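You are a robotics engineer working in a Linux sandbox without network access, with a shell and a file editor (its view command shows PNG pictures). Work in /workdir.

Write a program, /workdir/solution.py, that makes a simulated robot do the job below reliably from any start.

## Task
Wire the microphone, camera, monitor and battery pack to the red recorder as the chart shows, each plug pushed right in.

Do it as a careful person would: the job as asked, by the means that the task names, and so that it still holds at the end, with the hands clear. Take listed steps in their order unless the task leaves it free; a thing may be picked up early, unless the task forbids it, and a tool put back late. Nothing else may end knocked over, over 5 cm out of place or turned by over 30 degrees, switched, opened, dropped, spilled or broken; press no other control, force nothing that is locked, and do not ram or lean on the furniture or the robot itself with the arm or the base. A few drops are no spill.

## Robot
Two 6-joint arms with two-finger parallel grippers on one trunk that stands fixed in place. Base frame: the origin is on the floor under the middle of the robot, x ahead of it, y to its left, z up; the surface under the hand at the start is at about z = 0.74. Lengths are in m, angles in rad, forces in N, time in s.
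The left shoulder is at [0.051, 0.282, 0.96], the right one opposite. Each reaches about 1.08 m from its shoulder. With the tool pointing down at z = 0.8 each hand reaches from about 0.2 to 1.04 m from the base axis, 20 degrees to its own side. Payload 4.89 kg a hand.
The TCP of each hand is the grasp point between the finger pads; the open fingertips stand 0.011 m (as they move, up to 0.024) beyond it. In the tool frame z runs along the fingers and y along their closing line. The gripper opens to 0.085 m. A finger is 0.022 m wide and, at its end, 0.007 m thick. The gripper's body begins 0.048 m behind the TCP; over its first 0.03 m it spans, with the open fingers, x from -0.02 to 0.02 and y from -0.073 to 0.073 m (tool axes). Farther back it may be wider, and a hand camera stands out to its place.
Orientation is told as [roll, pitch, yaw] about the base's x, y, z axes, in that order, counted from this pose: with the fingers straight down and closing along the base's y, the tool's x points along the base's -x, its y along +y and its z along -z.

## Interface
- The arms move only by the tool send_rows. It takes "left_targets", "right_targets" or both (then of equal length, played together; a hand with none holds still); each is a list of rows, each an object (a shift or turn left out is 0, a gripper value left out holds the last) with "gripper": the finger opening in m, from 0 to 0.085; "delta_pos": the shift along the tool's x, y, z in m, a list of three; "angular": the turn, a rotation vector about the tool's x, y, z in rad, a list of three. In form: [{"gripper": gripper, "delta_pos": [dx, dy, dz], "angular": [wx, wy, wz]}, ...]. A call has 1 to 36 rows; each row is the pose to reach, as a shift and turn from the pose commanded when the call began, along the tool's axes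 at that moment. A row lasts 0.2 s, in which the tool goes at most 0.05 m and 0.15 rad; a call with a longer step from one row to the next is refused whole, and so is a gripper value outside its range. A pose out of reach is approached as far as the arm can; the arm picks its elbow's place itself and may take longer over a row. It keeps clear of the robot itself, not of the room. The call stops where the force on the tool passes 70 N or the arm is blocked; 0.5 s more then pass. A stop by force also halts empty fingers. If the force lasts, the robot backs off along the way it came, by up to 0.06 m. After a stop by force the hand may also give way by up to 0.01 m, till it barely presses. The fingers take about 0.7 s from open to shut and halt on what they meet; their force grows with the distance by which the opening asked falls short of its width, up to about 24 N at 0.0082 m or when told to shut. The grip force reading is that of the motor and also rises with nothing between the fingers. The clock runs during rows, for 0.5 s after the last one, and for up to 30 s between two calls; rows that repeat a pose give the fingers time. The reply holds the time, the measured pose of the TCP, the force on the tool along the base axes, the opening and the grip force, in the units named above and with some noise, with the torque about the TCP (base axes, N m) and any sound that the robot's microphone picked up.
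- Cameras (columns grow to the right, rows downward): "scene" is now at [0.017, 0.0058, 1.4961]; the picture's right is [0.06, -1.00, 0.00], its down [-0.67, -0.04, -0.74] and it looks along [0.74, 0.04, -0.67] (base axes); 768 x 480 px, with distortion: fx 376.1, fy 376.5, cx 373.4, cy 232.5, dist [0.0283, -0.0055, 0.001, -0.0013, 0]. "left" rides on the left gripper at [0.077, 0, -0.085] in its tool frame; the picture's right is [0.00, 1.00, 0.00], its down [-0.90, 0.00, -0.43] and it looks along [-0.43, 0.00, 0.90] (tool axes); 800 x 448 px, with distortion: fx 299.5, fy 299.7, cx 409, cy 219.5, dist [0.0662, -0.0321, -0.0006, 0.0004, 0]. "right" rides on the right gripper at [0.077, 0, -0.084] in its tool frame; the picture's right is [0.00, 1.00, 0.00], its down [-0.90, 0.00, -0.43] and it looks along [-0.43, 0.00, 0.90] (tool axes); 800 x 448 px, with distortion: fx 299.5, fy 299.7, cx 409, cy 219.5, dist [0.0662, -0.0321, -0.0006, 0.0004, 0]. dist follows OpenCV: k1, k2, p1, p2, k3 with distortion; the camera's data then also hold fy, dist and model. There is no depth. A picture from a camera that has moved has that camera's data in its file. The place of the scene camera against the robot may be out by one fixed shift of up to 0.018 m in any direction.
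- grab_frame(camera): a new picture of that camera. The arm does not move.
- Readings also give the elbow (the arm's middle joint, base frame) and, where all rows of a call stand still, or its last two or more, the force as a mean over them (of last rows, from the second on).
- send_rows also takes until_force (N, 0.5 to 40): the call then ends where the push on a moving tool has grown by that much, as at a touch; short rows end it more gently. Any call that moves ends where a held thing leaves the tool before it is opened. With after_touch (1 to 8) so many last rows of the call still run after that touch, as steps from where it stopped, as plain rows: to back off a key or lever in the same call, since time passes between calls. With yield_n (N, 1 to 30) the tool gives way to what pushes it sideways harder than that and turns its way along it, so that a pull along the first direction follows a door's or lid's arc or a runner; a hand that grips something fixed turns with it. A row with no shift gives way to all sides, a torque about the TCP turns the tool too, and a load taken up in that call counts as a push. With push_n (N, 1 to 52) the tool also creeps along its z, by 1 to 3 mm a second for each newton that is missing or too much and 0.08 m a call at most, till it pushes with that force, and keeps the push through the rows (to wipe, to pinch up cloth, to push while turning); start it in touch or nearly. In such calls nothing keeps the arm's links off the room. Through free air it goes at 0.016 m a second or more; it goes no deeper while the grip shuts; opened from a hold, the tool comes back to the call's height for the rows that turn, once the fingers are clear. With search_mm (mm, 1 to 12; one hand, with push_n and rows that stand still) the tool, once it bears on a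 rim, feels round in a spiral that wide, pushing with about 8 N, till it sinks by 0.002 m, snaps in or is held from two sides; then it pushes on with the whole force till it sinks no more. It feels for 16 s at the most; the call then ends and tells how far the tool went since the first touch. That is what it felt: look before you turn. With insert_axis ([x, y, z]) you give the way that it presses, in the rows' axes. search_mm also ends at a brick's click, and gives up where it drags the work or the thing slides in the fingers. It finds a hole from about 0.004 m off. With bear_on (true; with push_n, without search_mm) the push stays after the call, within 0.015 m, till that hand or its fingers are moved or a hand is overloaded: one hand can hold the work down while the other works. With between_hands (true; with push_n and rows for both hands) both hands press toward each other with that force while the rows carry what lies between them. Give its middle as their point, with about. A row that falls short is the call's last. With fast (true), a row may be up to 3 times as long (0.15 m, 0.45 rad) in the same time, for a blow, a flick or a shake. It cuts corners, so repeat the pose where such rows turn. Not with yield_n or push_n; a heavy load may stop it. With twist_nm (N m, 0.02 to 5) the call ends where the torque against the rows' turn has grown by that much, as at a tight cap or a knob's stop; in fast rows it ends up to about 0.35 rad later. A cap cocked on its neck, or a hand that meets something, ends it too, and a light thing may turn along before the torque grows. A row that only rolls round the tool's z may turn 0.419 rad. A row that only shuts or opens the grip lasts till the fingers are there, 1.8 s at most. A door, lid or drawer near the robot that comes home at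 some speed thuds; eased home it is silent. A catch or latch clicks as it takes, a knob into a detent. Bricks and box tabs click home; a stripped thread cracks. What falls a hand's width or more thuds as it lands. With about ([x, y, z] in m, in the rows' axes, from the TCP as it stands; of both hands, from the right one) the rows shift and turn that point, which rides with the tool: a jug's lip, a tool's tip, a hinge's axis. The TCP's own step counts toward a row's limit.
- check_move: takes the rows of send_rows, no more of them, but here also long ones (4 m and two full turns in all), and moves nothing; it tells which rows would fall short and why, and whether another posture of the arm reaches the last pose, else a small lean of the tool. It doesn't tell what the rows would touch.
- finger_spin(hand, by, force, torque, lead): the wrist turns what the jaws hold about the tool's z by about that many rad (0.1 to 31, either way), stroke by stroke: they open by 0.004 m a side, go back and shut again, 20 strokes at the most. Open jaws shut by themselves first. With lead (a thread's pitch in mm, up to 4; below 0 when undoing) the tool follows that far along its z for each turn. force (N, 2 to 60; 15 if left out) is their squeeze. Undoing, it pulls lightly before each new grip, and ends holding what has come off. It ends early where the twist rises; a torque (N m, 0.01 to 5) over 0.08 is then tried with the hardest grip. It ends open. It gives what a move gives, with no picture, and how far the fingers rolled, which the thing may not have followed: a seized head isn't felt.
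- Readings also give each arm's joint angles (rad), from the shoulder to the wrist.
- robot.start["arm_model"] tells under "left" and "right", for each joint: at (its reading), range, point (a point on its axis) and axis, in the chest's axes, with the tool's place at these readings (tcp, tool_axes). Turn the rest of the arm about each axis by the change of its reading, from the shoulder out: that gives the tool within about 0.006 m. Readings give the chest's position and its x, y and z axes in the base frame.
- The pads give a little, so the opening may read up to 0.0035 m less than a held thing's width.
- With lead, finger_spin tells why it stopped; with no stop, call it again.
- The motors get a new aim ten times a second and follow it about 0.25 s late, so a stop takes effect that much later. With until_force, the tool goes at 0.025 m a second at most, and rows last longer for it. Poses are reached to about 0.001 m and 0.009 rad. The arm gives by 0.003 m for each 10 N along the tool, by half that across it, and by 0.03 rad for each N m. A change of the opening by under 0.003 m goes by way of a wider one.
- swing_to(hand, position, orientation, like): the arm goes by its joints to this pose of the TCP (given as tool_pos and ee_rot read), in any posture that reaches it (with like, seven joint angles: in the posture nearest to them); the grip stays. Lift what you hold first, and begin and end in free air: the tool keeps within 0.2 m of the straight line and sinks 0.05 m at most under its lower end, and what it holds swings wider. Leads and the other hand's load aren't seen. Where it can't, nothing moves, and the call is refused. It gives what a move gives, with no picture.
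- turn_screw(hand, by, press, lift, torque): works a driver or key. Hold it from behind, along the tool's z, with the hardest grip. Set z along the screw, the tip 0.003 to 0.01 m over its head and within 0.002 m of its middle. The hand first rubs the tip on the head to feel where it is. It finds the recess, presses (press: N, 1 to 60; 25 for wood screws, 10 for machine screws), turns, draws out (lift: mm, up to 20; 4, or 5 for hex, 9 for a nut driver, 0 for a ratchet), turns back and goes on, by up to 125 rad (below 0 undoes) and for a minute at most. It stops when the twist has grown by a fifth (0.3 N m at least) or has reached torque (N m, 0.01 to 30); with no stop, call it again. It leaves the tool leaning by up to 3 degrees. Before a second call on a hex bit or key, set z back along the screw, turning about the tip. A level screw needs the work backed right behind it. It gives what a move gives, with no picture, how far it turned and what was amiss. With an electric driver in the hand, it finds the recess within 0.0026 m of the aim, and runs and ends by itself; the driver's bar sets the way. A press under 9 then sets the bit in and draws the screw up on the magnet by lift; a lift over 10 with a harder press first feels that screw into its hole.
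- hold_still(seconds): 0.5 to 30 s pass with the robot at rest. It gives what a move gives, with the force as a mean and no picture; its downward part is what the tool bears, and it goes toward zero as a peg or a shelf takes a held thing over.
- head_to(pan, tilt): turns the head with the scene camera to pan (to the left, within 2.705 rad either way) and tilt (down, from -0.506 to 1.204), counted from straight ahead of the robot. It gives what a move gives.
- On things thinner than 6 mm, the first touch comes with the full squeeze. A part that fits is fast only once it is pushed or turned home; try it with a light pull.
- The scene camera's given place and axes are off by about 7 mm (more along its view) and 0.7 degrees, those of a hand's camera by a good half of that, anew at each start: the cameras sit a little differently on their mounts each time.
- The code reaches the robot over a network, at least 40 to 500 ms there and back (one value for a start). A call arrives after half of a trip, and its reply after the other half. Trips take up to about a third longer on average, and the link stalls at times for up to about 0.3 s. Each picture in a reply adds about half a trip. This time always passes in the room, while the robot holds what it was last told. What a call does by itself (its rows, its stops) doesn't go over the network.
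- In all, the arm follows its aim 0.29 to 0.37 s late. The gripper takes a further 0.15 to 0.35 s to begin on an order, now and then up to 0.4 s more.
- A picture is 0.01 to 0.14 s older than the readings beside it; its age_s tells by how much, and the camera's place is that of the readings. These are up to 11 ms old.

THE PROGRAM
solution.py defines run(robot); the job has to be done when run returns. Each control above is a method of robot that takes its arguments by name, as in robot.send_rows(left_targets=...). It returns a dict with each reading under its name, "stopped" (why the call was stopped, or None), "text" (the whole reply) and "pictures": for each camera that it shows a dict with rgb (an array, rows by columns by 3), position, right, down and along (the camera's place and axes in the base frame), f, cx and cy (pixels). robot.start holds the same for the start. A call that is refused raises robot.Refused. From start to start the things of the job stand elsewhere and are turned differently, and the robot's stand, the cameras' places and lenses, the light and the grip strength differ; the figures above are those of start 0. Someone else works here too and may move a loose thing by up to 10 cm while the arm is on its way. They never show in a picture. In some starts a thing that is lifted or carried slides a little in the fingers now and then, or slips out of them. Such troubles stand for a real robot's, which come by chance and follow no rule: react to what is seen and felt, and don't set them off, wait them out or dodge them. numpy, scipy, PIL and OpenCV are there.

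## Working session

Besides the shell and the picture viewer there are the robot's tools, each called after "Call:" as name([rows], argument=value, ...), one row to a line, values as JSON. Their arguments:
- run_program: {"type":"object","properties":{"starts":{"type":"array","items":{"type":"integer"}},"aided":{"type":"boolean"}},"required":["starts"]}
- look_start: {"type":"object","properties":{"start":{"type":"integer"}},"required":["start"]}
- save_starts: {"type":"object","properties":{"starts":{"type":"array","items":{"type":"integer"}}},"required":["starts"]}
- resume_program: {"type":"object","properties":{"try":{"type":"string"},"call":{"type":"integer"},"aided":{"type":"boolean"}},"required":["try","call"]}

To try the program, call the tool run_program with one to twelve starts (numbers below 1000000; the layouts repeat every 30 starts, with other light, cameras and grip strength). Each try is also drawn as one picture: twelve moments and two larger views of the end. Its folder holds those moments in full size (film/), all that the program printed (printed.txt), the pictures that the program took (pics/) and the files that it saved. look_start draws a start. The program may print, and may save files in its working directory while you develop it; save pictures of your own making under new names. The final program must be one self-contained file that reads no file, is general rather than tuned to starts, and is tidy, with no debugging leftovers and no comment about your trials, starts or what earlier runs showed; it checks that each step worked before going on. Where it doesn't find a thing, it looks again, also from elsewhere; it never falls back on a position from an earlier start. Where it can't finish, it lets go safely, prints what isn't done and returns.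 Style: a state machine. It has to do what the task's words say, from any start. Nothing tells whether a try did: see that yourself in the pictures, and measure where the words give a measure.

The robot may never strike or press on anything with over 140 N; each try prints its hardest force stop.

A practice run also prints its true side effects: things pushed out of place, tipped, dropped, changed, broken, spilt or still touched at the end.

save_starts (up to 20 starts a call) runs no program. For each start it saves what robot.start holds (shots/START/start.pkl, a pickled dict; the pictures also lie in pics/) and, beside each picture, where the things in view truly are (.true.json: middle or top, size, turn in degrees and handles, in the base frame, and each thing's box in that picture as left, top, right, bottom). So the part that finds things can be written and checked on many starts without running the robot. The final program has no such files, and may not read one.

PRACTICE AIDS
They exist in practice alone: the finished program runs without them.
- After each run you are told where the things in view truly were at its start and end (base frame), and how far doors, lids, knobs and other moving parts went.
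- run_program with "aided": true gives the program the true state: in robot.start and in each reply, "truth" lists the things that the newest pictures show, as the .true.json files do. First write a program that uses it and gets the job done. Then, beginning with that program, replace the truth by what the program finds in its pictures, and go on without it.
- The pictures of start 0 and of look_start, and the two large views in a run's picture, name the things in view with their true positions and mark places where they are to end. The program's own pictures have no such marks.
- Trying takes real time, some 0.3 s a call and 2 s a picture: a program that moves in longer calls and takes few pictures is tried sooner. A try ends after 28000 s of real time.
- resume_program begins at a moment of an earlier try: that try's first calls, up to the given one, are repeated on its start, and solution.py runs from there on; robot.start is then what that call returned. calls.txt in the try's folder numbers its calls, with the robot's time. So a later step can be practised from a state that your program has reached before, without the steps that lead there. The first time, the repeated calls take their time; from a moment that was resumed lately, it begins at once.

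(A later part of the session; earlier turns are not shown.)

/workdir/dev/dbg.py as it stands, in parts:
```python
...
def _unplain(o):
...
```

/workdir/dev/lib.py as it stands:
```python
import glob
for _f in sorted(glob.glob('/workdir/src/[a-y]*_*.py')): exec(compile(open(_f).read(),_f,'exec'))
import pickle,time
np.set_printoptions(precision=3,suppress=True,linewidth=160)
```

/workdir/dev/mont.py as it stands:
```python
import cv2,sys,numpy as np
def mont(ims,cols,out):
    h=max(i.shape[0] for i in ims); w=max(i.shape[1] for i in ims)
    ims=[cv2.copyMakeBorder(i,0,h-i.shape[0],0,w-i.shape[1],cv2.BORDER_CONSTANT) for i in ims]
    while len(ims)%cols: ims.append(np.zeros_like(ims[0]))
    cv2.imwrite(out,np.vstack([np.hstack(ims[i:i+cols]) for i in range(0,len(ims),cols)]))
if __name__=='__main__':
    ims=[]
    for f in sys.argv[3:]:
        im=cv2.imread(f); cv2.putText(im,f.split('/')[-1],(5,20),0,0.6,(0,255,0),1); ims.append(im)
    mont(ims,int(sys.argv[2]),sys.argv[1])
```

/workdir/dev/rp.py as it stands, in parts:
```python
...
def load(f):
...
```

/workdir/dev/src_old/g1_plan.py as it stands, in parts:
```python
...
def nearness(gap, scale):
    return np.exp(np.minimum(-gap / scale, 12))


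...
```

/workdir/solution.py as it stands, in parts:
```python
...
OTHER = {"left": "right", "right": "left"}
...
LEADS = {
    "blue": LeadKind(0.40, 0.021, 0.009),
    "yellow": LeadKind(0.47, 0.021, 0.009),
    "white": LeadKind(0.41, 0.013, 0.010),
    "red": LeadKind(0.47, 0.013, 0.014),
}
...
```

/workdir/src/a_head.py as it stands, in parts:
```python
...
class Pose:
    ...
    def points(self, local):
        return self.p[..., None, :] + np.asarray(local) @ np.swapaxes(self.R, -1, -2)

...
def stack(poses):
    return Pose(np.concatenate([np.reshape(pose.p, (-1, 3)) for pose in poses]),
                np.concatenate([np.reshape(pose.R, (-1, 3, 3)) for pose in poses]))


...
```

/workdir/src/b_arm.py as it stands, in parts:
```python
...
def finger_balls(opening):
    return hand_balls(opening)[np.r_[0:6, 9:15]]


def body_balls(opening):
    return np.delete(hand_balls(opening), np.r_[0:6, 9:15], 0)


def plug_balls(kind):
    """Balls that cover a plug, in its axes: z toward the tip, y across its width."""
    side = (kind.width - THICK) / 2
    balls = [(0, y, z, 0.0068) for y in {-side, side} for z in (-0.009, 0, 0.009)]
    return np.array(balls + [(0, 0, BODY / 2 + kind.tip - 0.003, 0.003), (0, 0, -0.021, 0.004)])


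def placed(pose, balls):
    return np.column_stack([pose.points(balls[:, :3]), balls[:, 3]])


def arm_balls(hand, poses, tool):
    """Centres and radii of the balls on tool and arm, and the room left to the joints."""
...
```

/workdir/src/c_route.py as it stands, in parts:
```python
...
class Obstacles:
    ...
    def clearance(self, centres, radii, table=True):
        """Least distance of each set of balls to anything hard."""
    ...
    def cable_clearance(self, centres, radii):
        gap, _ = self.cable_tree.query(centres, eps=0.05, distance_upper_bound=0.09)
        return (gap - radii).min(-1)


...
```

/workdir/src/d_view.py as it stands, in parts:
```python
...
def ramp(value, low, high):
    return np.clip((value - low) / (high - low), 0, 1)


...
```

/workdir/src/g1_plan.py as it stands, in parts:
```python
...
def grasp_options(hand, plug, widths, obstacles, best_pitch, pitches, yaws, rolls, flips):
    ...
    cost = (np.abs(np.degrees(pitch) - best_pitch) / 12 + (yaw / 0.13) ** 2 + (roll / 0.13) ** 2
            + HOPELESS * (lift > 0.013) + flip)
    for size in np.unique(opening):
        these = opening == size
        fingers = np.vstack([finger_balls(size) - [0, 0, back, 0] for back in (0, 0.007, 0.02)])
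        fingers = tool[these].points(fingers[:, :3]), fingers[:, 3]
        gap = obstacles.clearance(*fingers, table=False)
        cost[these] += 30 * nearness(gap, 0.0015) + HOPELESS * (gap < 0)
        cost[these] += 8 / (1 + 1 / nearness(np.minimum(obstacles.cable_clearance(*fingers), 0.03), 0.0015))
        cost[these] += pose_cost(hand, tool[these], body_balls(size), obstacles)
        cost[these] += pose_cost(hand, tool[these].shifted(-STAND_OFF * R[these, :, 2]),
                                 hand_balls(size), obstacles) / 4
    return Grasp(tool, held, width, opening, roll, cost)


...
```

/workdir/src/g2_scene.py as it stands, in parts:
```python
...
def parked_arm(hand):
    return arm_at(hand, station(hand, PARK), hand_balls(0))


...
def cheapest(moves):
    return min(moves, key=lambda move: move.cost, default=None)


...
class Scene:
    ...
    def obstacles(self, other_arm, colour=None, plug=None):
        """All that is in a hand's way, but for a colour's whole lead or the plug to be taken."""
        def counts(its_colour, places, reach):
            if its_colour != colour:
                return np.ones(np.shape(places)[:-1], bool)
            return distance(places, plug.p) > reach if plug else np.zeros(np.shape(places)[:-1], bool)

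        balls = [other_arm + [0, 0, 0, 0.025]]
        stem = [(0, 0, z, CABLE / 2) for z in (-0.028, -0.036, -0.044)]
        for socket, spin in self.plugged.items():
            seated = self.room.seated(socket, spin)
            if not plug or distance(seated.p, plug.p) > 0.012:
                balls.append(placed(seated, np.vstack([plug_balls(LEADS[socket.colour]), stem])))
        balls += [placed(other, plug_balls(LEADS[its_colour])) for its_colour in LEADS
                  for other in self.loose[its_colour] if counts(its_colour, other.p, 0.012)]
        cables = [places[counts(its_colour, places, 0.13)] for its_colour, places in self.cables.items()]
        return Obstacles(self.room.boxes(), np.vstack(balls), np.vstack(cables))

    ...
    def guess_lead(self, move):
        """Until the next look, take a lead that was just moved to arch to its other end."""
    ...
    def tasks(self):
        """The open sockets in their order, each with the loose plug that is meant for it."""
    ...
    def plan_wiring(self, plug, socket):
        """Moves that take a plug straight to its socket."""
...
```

```bash
cd /workdir; python3 - <<'E'
def sub(f,a,b):
    s=open(f).read(); assert s.count(a)==1,(f,a,s.count(a)); open(f,'w').write(s.replace(a,b))
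sub('src/g2_scene.py','''        balls += [placed(other, plug_balls(LEADS[its_colour])) for its_colour in LEADS
                  for other in self.loose[its_colour] if counts(its_colour, other.p, 0.012)]
''','''        # Loose plugs may be brushed, as they slide aside.
        balls += [placed(other, plug_balls(LEADS[its_colour])) - [0, 0, 0, 0.003] for its_colour in LEADS
                  for other in self.loose[its_colour] if counts(its_colour, other.p, 0.012)]
''')
sub('src/g1_plan.py','''        cost[these] += 8 / (1 + 1 / nearness(np.minimum(obstacles.cable_clearance(*fingers), 0.03), 0.0015))
''','''        cost[these] += 10 * ramp(obstacles.cable_clearance(*fingers), 0.0, -0.005)
''')
E
cat > dev/pl3.py <<'E'
exec(open('dev/lib.py').read()); exec(open('dev/rp.py').read())
for s in map(int,sys.argv[1:]):
    sc=_unplain(pickle.load(open(f'data/scene{s}.pkl','rb'))[0])
    for so,p in sc.tasks():
        m=cheapest(sc.plan_wiring(p,so))
        if m:
            g=m.grasp; ob=sc.obstacles(parked_arm(OTHER[m.hand]),m.colour,p); F=np.vstack([finger_balls(g.opening) - [0, 0, back, 0] for back in (0, 0.007, 0.02)]); F=g.tool.points(F[:,:3]),F[:,3]
            c,r,rm=arm_balls(m.hand,stack([g.tool]),body_balls(g.opening))
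            print(s,so.colour[0],so.device[:3],m.hand[0],f'{g.cost:.1f}/{m.cost:.1f} p{np.degrees(np.arccos(g.held.R[2,2])):.0f} r{np.degrees(g.roll):.0f} op{g.opening:.3f} fing {1000*ob.clearance(*F,table=False):.1f} {1000*ob.cable_clearance(*F):.1f} body {1000*ob.clearance(c,r)[0]:.0f} {1000*ob.cable_clearance(c,r)[0]:.0f} room {1000*rm[0]:.0f}',p.p.round(3))
        else: print(s,so,None)
        if m: sc.plugged[so]=m.spin; rest=[q for q in sc.loose[m.colour] if q is not p]; sc.guess_lead(m); sc.loose[m.colour]=rest
E
python3 dev/pl3.py 0 1 5 14 15
```

```text
0 b rec r 6.4/7.1 p45 r7 op0.030 fing 11.9 -0.5 body 13 -1 room 40 [ 0.82  -0.219  0.747]
0 b cam l 4.3/8.6 p55 r0 op0.030 fing 29.4 18.3 body 14 1 room 71 [0.788 0.224 0.747]
0 y rec l 39.9/43.5 p25 r0 op0.034 fing 3.6 -6.4 body 4 -29 room 4 [0.892 0.252 0.747]
0 w rec l 4.2/6.0 p65 r0 op0.022 fing 47.9 23.8 body 31 4 room 71 [0.854 0.222 0.747]
0 w bat r 4.6/5.4 p45 r0 op0.022 fing 17.9 25.1 body 25 -4 room 47 [ 0.856 -0.232  0.747]
0 y mon r 17.8/25.0 p55 r0 op0.030 fing 7.2 -5.7 body 17 -9 room 32 [ 0.89  -0.263  0.747]
0 r rec r 4.2/7.2 p65 r7 op0.022 fing 25.6 inf body 6 27 room 48 [ 0.925 -0.263  0.747]
0 r mic l 2.4/3.4 p45 r-7 op0.022 fing 24.2 inf body 7 38 room 15 [0.924 0.252 0.747]
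1 b rec r 5.3/7.3 p55 r-7 op0.030 fing 15.9 9.6 body 13 2 room 75 [ 0.804 -0.278  0.747]
1 b cam l 4.7/12.6 p55 r0 op0.030 fing 12.1 -0.6 body 25 2 room 66 [0.819 0.166 0.747]
1 y rec l 23.2/34.4 p35 r0 op0.034 fing 10.5 -5.6 body 13 -15 room 20 [0.89  0.244 0.747]
1 w rec l 1.4/2.9 p55 r0 op0.022 fing 61.4 35.3 body 29 16 room 45 [0.857 0.183 0.747]
1 w bat r 0.7/1.7 p45 r0 op0.022 fing 11.7 36.3 body 22 16 room 46 [ 0.85  -0.274  0.747]
1 y mon r 12.9/18.5 p45 r7 op0.034 fing 9.3 -2.8 body 24 -4 room 41 [ 0.89  -0.272  0.747]
1 r rec r 3.2/6.2 p65 r7 op0.022 fing 15.6 inf body 13 26 room 47 [ 0.925 -0.262  0.747]
1 r mic l 1.9/3.0 p45 r-7 op0.022 fing 38.9 inf body 10 34 room 16 [0.925 0.254 0.746]
5 b rec r 9.6/18.9 p35 r7 op0.030 fing 9.4 -0.4 body 18 -7 room 21 [ 0.821 -0.248  0.747]
5 b cam l 4.9/11.5 p55 r0 op0.030 fing 12.4 0.7 body 5 3 room 67 [0.821 0.198 0.747]
5 y rec l 33.3/40.2 p35 r-7 op0.030 fing 4.2 -5.4 body 12 -29 room 15 [0.89  0.243 0.747]
5 w rec l 5.1/6.9 p65 r0 op0.022 fing 47.7 25.9 body 11 1 room 76 [0.857 0.224 0.747]
5 w bat r 2.9/3.6 p45 r7 op0.022 fing 24.5 30.5 body 24 6 room 43 [ 0.856 -0.232  0.747]
5 y mon r 15.9/21.6 p35 r7 op0.034 fing 9.0 -2.8 body 19 -9 room 19 [ 0.891 -0.273  0.747]
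5 r rec r 4.1/6.9 p65 r7 op0.022 fing 24.8 inf body 8 17 room 48 [ 0.926 -0.263  0.747]
5 r mic l 4.8/6.1 p55 r-7 op0.022 fing 22.3 inf body 2 27 room 24 [0.926 0.253 0.747]
14 b rec r 15.2/15.6 p45 r0 op0.034 fing 7.9 3.0 body 2 -16 room 43 [ 0.82  -0.348  0.747]
14 b cam r 5.1/9.5 p35 r0 op0.030 fing 13.4 0.7 body 8 0 room 23 [0.819 0.097 0.747]
14 y rec r 22.0/28.3 p35 r-7 op0.030 fing 8.4 -2.2 body 2 -19 room 21 [0.89  0.16  0.747]
14 w rec l 4.0/5.5 p45 r-7 op0.022 fing 57.7 34.9 body 24 0 room 19 [0.855 0.123 0.747]
14 w bat r 1.3/1.8 p55 r0 op0.022 fing 10.8 45.7 body 29 19 room 71 [ 0.855 -0.333  0.747]
14 y mon r 4.6/10.1 p55 r7 op0.030 fing 40.9 13.7 body 27 0 room 66 [ 0.888 -0.355  0.747]
14 red plug in recorder MIC None
14 r mic r 29.1/47.8 p45 r-7 op0.026 fing 17.8 inf body 7 -46 room 5 [0.933 0.142 0.747]
15 b rec r 10.1/14.2 p45 r-7 op0.034 fing 36.8 34.3 body 7 -9 room 54 [ 0.803 -0.318  0.747]
15 b cam l 8.4/14.3 p65 r-7 op0.034 fing 30.4 11.9 body 18 -1 room 76 [0.805 0.125 0.75 ]
15 y rec l 21.4/36.0 p35 r0 op0.034 fing 5.2 2.8 body 6 -25 room 15 [0.89  0.241 0.748]
15 w rec l 3.0/4.7 p55 r0 op0.022 fing 53.9 49.2 body 19 5 room 71 [0.849 0.219 0.75 ]
15 w bat r 1.6/2.2 p45 r0 op0.022 fing 31.8 54.8 body 8 19 room 44 [ 0.833 -0.231  0.748]
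15 y mon r 9.1/15.4 p55 r7 op0.030 fing 13.6 -1.7 body 26 -3 room 59 [ 0.89  -0.272  0.748]
15 r rec r 3.4/5.9 p65 r7 op0.022 fing 27.5 inf body 10 33 room 39 [ 0.929 -0.268  0.747]
15 red plug in microphone OUT None
```

```bash
cd /workdir; wc -l src/*.py dev/dbg.py; cat dev/mk.sh; cat src/a_head.py src/b_arm.py src/c_route.py
```

```text
  174 src/a_head.py
  114 src/b_arm.py
  147 src/c_route.py
  177 src/d_view.py
  110 src/e1_devices.py
   59 src/e2_room.py
  214 src/e3_leads.py
   96 src/f_robot.py
  116 src/g1_plan.py
  234 src/g2_scene.py
  111 src/g3_snags.py
  414 src/h_job.py
   79 dev/dbg.py
 2045 total
#!/bin/bash
cd /workdir; cat src/[a-y]*_*.py dev/dbg.py $@ > solution.py; python3 -c "import solution"
"""Wire the microphone, camera, monitor and battery pack to the red recorder.

The program surveys the table with both hand cameras, then runs a state machine
that takes one plug at a time: look, choose, take, aim, insert, let go, look again.
A lead that is caught under the chart or a device is first drawn out with both hands.
"""
import itertools
from dataclasses import dataclass, field, replace

import cv2
import numpy as np
from scipy import fft
from scipy.ndimage import gaussian_filter, maximum_filter1d
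from scipy.optimize import least_squares
from scipy.spatial import cKDTree
from scipy.spatial.transform import Rotation

HANDS = ("left", "right")
SIDE = {"left": 1.0, "right": -1.0}
OTHER = {"left": "right", "right": "left"}
AHEAD, LEFT, UP = np.eye(3)
TABLE = 0.74


class Trouble(Exception):
    """A step did not go as it should."""


# ------------------------------------------------------------------ the things

@dataclass(frozen=True)
class LeadKind:
    length: float   # of the cable between the plugs
    width: float    # of the plug's body
    tip: float      # length of the metal tip

    @property
    def flat(self):
        return self.width > THICK


THICK, BODY = 0.013, 0.030   # of every plug
CABLE = 0.006
LEADS = {
    "blue": LeadKind(0.40, 0.021, 0.009),
    "yellow": LeadKind(0.47, 0.021, 0.009),
    "white": LeadKind(0.41, 0.013, 0.010),
    "red": LeadKind(0.47, 0.013, 0.014),
}


@dataclass(frozen=True)
class Socket:
    device: str
    label: str
    colour: str
    u: float
    v: float

    def __str__(self):
        return f"{self.colour} plug in {self.device} {self.label}"


# The chart's wiring.
WIRING = {
    "blue": (Socket("recorder", "CAMERA", "blue", -0.023, -0.028),
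             Socket("camera", "OUT", "blue", 0.0145, 0.010)),
    "yellow": (Socket("recorder", "SCREEN", "yellow", 0.069, -0.028),
               Socket("monitor", "IN", "yellow", 0.0, -0.036)),
    "white": (Socket("recorder", "POWER", "white", 0.023, -0.028),
              Socket("battery", "OUT", "white", 0.0, -0.026)),
    "red": (Socket("recorder", "MIC", "red", -0.069, -0.028),
            Socket("microphone", "OUT", "red", 0.0, -0.036)),
}
# The recorder's flat plugs go first, as the hand must lean along its row of sockets
# for them, and the leads in front before those behind, so that none has to cross an arch.
SOCKETS = [WIRING[colour][end] for colour, end in (
    ("blue", 0), ("blue", 1), ("yellow", 0), ("white", 0),
    ("white", 1), ("yellow", 1), ("red", 0), ("red", 1))]

# Each device in its own axes (u along its labels, v away from its front): the
# height of the face with the sockets, and boxes (u0, u1, v0, v1, top) round it.
FACE = {"recorder": 0.0455, "camera": 0.0795, "battery": 0.0615,
        "microphone": 0.0275, "monitor": 0.0275}
SOLIDS = {
    "recorder": [(-0.100, 0.100, -0.052, 0.052, 0.046), (-0.085, 0.085, 0.017, 0.039, 0.055)],
    "camera": [(-0.058, 0.058, -0.055, 0.055, 0.008), (-0.045, 0.043, -0.011, 0.050, 0.082),
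               (-0.028, 0.028, -0.056, -0.011, 0.072)],
    "battery": [(-0.040, 0.040, -0.052, 0.052, 0.062)],
    "microphone": [(-0.042, 0.042, -0.055, 0.055, 0.028), (-0.020, 0.020, 0.012, 0.052, 0.161)],
    "monitor": [(-0.062, 0.062, -0.055, 0.055, 0.028), (-0.062, 0.062, 0.024, 0.057, 0.055),
                (-0.062, 0.062, 0.031, 0.057, 0.080), (-0.062, 0.062, 0.038, 0.057, 0.110)],
}
CHART_WIDTH, CHART_SLOPE, CHART_DEPTH = 0.42, 0.305, 0.195
CHART_LEAN = np.radians(30)


# -------------------------------------------------------------------- geometry

def unit(v):
    v = np.asarray(v, float)
    return v / np.linalg.norm(v, axis=-1, keepdims=True)


def level(v):
    return np.asarray(v) * [1, 1, 0]


def distance(a, b):
    return np.linalg.norm(a - b, axis=-1)


def combinations(*values):
    """Every combination of the values, as one array for each of them."""
    return np.array(list(itertools.product(*values)), float).T


def turn(axis, angle):
    """Rotation matrices about an axis, for one angle or an array of them."""
    return Rotation.from_rotvec(np.asarray(axis) * np.asarray(angle)[..., None]).as_matrix()


def frame(z, x):
    """Axes with the given z and an x as near as can be to the given one."""
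    z = unit(z)
    x = unit(x - z * np.sum(x * z, -1, keepdims=True))
    return np.stack([x, np.cross(z, x), z], -1)


def angle_between(a, b):
    """Angle of the rotation that takes axes a to axes b."""
    return np.arccos(np.clip((np.sum(a * b, (-1, -2)) - 1) / 2, -1, 1))


@dataclass(frozen=True)
class Pose:
    """A place p and axes R; both may be stacks."""
    p: np.ndarray
    R: np.ndarray

    def __getitem__(self, index):
        return Pose(self.p[index], self.R[index])

    def __matmul__(self, other):
        return Pose(self.p + (self.R @ other.p[..., None])[..., 0], self.R @ other.R)

    def inverse(self):
        back = np.swapaxes(self.R, -1, -2)
        return Pose(-(back @ self.p[..., None])[..., 0], back)

    def shifted(self, step):
        p = self.p + step
        return Pose(p, np.broadcast_to(self.R, p.shape + (3,)))

    def points(self, local):
        return self.p[..., None, :] + np.asarray(local) @ np.swapaxes(self.R, -1, -2)

    def local(self, points):
        return (np.asarray(points) - self.p) @ self.R


def stack(poses):
    return Pose(np.concatenate([np.reshape(pose.p, (-1, 3)) for pose in poses]),
                np.concatenate([np.reshape(pose.R, (-1, 3, 3)) for pose in poses]))


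def on_table(x, y, yaw):
    return Pose(np.array([x, y, TABLE]), turn(UP, yaw))


def yaw_of(direction):
    return np.arctan2(direction[..., 1], direction[..., 0])


# ---------------------------------------------------------- the arms as solids

FINGERS_DOWN = np.diag([-1.0, 1.0, -1.0])
ARM_BASE = np.array([0.06, 0.42, 0.96])
UPPER_ARM, FOREARM, WRIST_OFFSET, WRIST_LINK, HAND_LENGTH = 0.425, 0.392, 0.134, 0.1, 0.242
FINGERTIP = 0.0235
ROLL_LIMIT = 2.88


def mirror(hand):
    return np.array([1.0, SIDE[hand], 1.0])


def tilted(hand, p, about_x, about_y, about_z):
    """A tool pose given in degrees for the left hand, mirrored for the right."""
    R = Rotation.from_euler("zxy", [about_z, about_x, about_y], degrees=True).as_matrix()
    m = mirror(hand)
    return Pose(np.asarray(p) * m, R @ FINGERS_DOWN * np.outer(m, m))


class Posture:
    """The arm's links for a stack of tool places and tool directions."""

    def __init__(self, hand, p, z):
        self.m = mirror(hand)
        z = z * self.m
        wrist = p * self.m - HAND_LENGTH * z - ARM_BASE
        radius = np.maximum(np.hypot(wrist[:, 0], wrist[:, 1]), 0.2)
        swing = yaw_of(wrist) + np.arcsin(WRIST_OFFSET / radius)
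        self.out = np.column_stack([np.cos(swing), np.sin(swing), 0 * swing])
        self.across = np.cross(UP, self.out)
        self.z, self.wrist = z, wrist
        self.neutral_x = unit(np.cross(self.across, z))
        self.link = wrist + WRIST_LINK * self.neutral_x
        x, height = np.sum(self.link * self.out, 1), self.link[:, 2]
        self.span = np.hypot(x, height)
        cos_bend = (self.span ** 2 - UPPER_ARM ** 2 - FOREARM ** 2) / (2 * UPPER_ARM * FOREARM)
        bend = np.arccos(np.clip(cos_bend, -1, 1))
        lift = np.arctan2(x, height) - np.arctan2(FOREARM * np.sin(bend),
                                                  UPPER_ARM + FOREARM * np.cos(bend))
        self.elbow = UPPER_ARM * (np.sin(lift)[:, None] * self.out + np.cos(lift)[:, None] * UP)
        # Room, in m, left to the stretched and folded elbow and to the straight wrist.
        self.room = np.minimum.reduce([UPPER_ARM + FOREARM - 0.004 - self.span, self.span - 0.25,
                                       0.2 * (0.92 - np.abs(np.sum(z * self.across, 1)))])

    def roll_of(self, R):
        x = R[..., 0] * self.m
        return np.arctan2(np.sum(x * np.cross(self.z, self.neutral_x), 1),
                          np.sum(x * self.neutral_x, 1))

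    def axes_at(self, roll):
        x = (np.cos(roll)[:, None] * self.neutral_x
             + np.sin(roll)[:, None] * np.cross(self.z, self.neutral_x))
        return frame(self.z * self.m, x * self.m)

    def balls(self):
        """Centres and radii of balls that cover the links up to the wrist."""
        across, link = self.across, self.link
        fore_end = link + 0.127 * across
        balls = [(t * self.elbow - 0.138 * across, 0.065) for t in (0.7, 1.0)]
        balls += [(self.elbow, 0.07)]
        balls += [(self.elbow + t * (fore_end - self.elbow), 0.05) for t in np.linspace(0.2, 1, 7)]
        balls += [(link + t * across, 0.046) for t in (0.15, 0.065, 0.0)]
        balls += [(link + t * self.neutral_x, 0.045) for t in (0.025, -0.05)]
        centres = np.stack([centre for centre, _ in balls], 1)
        return (centres + ARM_BASE) * self.m, np.array([radius for _, radius in balls])


def hand_balls(opening):
    """Balls (x, y, z, radius) that cover the gripper, in tool axes."""
    half = opening / 2
    finger = [(x, half + y, z, r) for x in (-0.006, 0.006)
              for y, z, r in ((0.003, 0.019, 0.005), (0.005, 0.008, 0.007), (0.006, -0.004, 0.007))]
    finger += [(0, 0.6 * half + 0.018, -0.022, 0.016), (0, 0.4 * half + 0.030, -0.046, 0.019),
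               (0, 0.048, -0.070, 0.020)]
    body = [(0, 0, -0.062, 0.026), (0, 0, -0.09, 0.038), (-0.036, 0, -0.102, 0.022)]
    body += [(0, 0, z, 0.043) for z in np.linspace(-0.125, -0.275, 5)]
    camera = [(0.082, 0, -0.100, 0.021), (0.056, 0, -0.114, 0.014)]
    return np.array(finger + [(x, -y, z, r) for x, y, z, r in finger] + body + camera)


def finger_balls(opening):
    return hand_balls(opening)[np.r_[0:6, 9:15]]


def body_balls(opening):
    return np.delete(hand_balls(opening), np.r_[0:6, 9:15], 0)


def plug_balls(kind):
    """Balls that cover a plug, in its axes: z toward the tip, y across its width."""
    side = (kind.width - THICK) / 2
    balls = [(0, y, z, 0.0068) for y in {-side, side} for z in (-0.009, 0, 0.009)]
    return np.array(balls + [(0, 0, BODY / 2 + kind.tip - 0.003, 0.003), (0, 0, -0.021, 0.004)])


def placed(pose, balls):
    return np.column_stack([pose.points(balls[:, :3]), balls[:, 3]])


def arm_balls(hand, poses, tool):
    """Centres and radii of the balls on tool and arm, and the room left to the joints."""
    posture = Posture(hand, poses.p, poses.R[..., 2])
    centres, radii = posture.balls()
    room = np.minimum(posture.room, 0.1 * (ROLL_LIMIT - np.abs(posture.roll_of(poses.R))))
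    return (np.concatenate([poses.points(tool[:, :3]), centres], 1),
            np.concatenate([tool[:, 3], radii]), room)


def arm_at(hand, pose, tool):
    centres, radii, _ = arm_balls(hand, stack([pose]), tool)
    return np.column_stack([centres[0], radii])


# ------------------------------------------------------- obstacles and routes

ROW_SHIFT, ROW_TURN = 0.045, 0.14


def box(pose, low, high):
    low, high = np.array(low, float), np.array(high, float)
    return Pose(pose.points([(low + high) / 2])[0], pose.R), (high - low) / 2


def box_distance(solid, points):
    pose, half = solid
    beyond = np.abs(pose.local(points)) - half
    x, y, z = np.moveaxis(beyond, -1, 0)
    return np.sqrt(np.maximum(beyond, 0) ** 2 @ np.ones(3)) + np.minimum(np.maximum(np.maximum(x, y), z), 0)


def device_boxes(name, pose):
    return [box(pose, (u0, v0, 0), (u1, v1, top)) for u0, u1, v0, v1, top in SOLIDS[name]]


def chart_panel(chart):
    """Axes on the chart's face, at its foot: x to the right, y up the slope, z outward."""
    return chart @ Pose(np.zeros(3), turn(AHEAD, np.pi / 2 - CHART_LEAN))


def chart_boxes(chart):
    half = CHART_WIDTH / 2
    return [box(chart_panel(chart), (-half, 0, -0.06), (half, CHART_SLOPE, 0)),
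            box(chart, (-half, 0.11, 0), (half, CHART_DEPTH, 0.19))]


class Obstacles:
    """The table, hard boxes and balls, and places on cables, which give way."""

    def __init__(self, boxes, balls=(), cables=()):
        self.boxes, self.balls = boxes, np.reshape(balls, (-1, 4))
        self.ball_tree = cKDTree(self.balls[:, :3])
        self.cable_tree = cKDTree(np.reshape(cables, (-1, 3)))

    def clearance(self, centres, radii, table=True):
        """Least distance of each set of balls to anything hard."""
        gap, nearest = self.ball_tree.query(centres, distance_upper_bound=0.22)
        gap -= np.append(self.balls[:, 3], 0)[nearest]
        for solid in self.boxes:
            gap = np.minimum(gap, box_distance(solid, centres))
        if table:
            gap = np.minimum(gap, centres[..., 2] - TABLE)
        return (gap - radii).min(-1)

    def cable_clearance(self, centres, radii):
        gap, _ = self.cable_tree.query(centres, eps=0.05, distance_upper_bound=0.09)
        return (gap - radii).min(-1)


def nearness(gap, scale):
    """A cost that is 1 at a touch and grows e-fold for each scale nearer."""
    return np.exp(np.minimum(-gap / scale, 10))


def pressing(gap, scale):
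    """A cost that fades before a touch and grows by 1 for each scale beyond it."""
    return np.logaddexp(0, -gap / scale)


def to_coordinates(hand, pose):
    """Place, lean from the vertical and wrist roll: straight lines in these suit the arm."""
    one = stack([pose])
    z = pose.R[:, 2]
    lean = z[:2] * np.arccos(np.clip(-z[2], -1, 1)) / max(np.hypot(*z[:2]), 1e-9)
    return np.r_[pose.p, lean, Posture(hand, one.p, one.R[..., 2]).roll_of(one.R)]


def from_coordinates(hand, c):
    lean = np.hypot(c[:, 3], c[:, 4])
    z = np.column_stack([c[:, 3:5] * np.sinc(lean / np.pi)[:, None], -np.cos(lean)])
    return Pose(c[:, :3], Posture(hand, c[:, :3], z).axes_at(c[:, 5]))


def along_corners(corners, steps):
    t = np.linspace(0, 1, steps, endpoint=False)[:, None]
    legs = corners[..., :-1, None, :] + t * np.diff(corners, axis=-2)[..., None, :]
    return np.concatenate([legs.reshape(*corners.shape[:-2], -1, 6), corners[..., -1:, :]], -2)


def rows_between(poses):
    """The share of a row that each step of a path takes."""
    return np.maximum(np.linalg.norm(np.diff(poses.p, axis=-2), axis=-1) / ROW_SHIFT,
                      angle_between(poses.R[..., 1:, :, :], poses.R[..., :-1, :, :]) / ROW_TURN)


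def find_route(hand, start, goal, tool, obstacles, rng, tether=None):
    """A dense path of tool poses that is short and keeps well clear, or None.

    A tether (place, length) keeps the fingertips within a cable's length of a place.
    """
    a, b = to_coordinates(hand, start), to_coordinates(hand, goal)
    centres, radii, room = arm_balls(hand, stack([start, goal]), tool)
    least_gap = min(0.004, obstacles.clearance(centres, radii).min() - 0.001)
    least_room = min(0, room[0] - 0.001)

    def judge(vias, steps):
        ends = np.broadcast_to(a, (len(vias), 1, 6)), np.broadcast_to(b, (len(vias), 1, 6))
        c = along_corners(np.concatenate([ends[0], vias, ends[1]], 1), steps)
        poses = from_coordinates(hand, c.reshape(-1, 6))
        centres, radii, room = arm_balls(hand, poses, tool)
        gap = obstacles.clearance(centres, radii)
        barred = (gap < least_gap) | (room < least_room)
        pain = 40 * nearness(gap, 0.008) + 30 * nearness(room, 0.002) + 200 * barred
        pain += 30 * pressing(obstacles.cable_clearance(centres, radii), 0.01)
        if tether:
            tips = poses.p + FINGERTIP * poses.R[..., 2]
            pain += 3000 * np.maximum(distance(tips, tether[0]) - tether[1], 0)
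        shape = c.shape[:2]
        poses = Pose(poses.p.reshape(*shape, 3), poses.R.reshape(*shape, 3, 3))
        pain = pain.reshape(shape)
        cost = np.sum(rows_between(poses) * (1 + np.maximum(pain[:, 1:], pain[:, :-1])), 1)
        return cost, barred.reshape(shape).any(1), poses

    def ways_out(end, pose, other):
        back, rise, share = rng.uniform(0, (0.14, 0.2, 0.4), (70, 3)).T[..., None] * (
            rng.random((3, 70, 1)) < 0.7)
        return end + np.r_[UP, 0, 0, 0] * rise - np.r_[pose.R[:, 2], 0, 0, 0] * back + share * (other - end)

    spread = np.array([0.04, 0.04, 0.04, 0.2, 0.2, 0.2]) + 0.1 * np.abs(b - a)
    for _ in range(3):
        vias = np.stack([ways_out(a, start, b), ways_out(b, goal, a)], 1)
        for size in (1, 0.8, 0.5, 0.3):
            best = vias[np.argsort(judge(vias, 11)[0])[:6]]
            steps = size * spread * rng.standard_normal((36, 2, 6)) * (rng.random((36, 2, 6)) < 0.5)
            vias = np.concatenate([best, np.tile(best, (6, 1, 1)) + steps])
        cost, barred, paths = judge(vias[np.argsort(judge(vias, 11)[0])[:4]], 60)
        if not barred.all():
            return paths[np.argmin(np.where(barred, np.inf, cost))]
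    return None


def straight_path(*corners):
    """A dense path through poses, straight from each to the next."""
    t = np.linspace(0, 1, 41)
    legs = []
    for a, b in zip(corners, corners[1:]):
        rotation = Rotation.from_matrix(a.R.T @ b.R).as_rotvec()
        legs.append(Pose(a.p + t[:, None] * (b.p - a.p), a.R @ turn(rotation, t)))
    return stack(legs)
```

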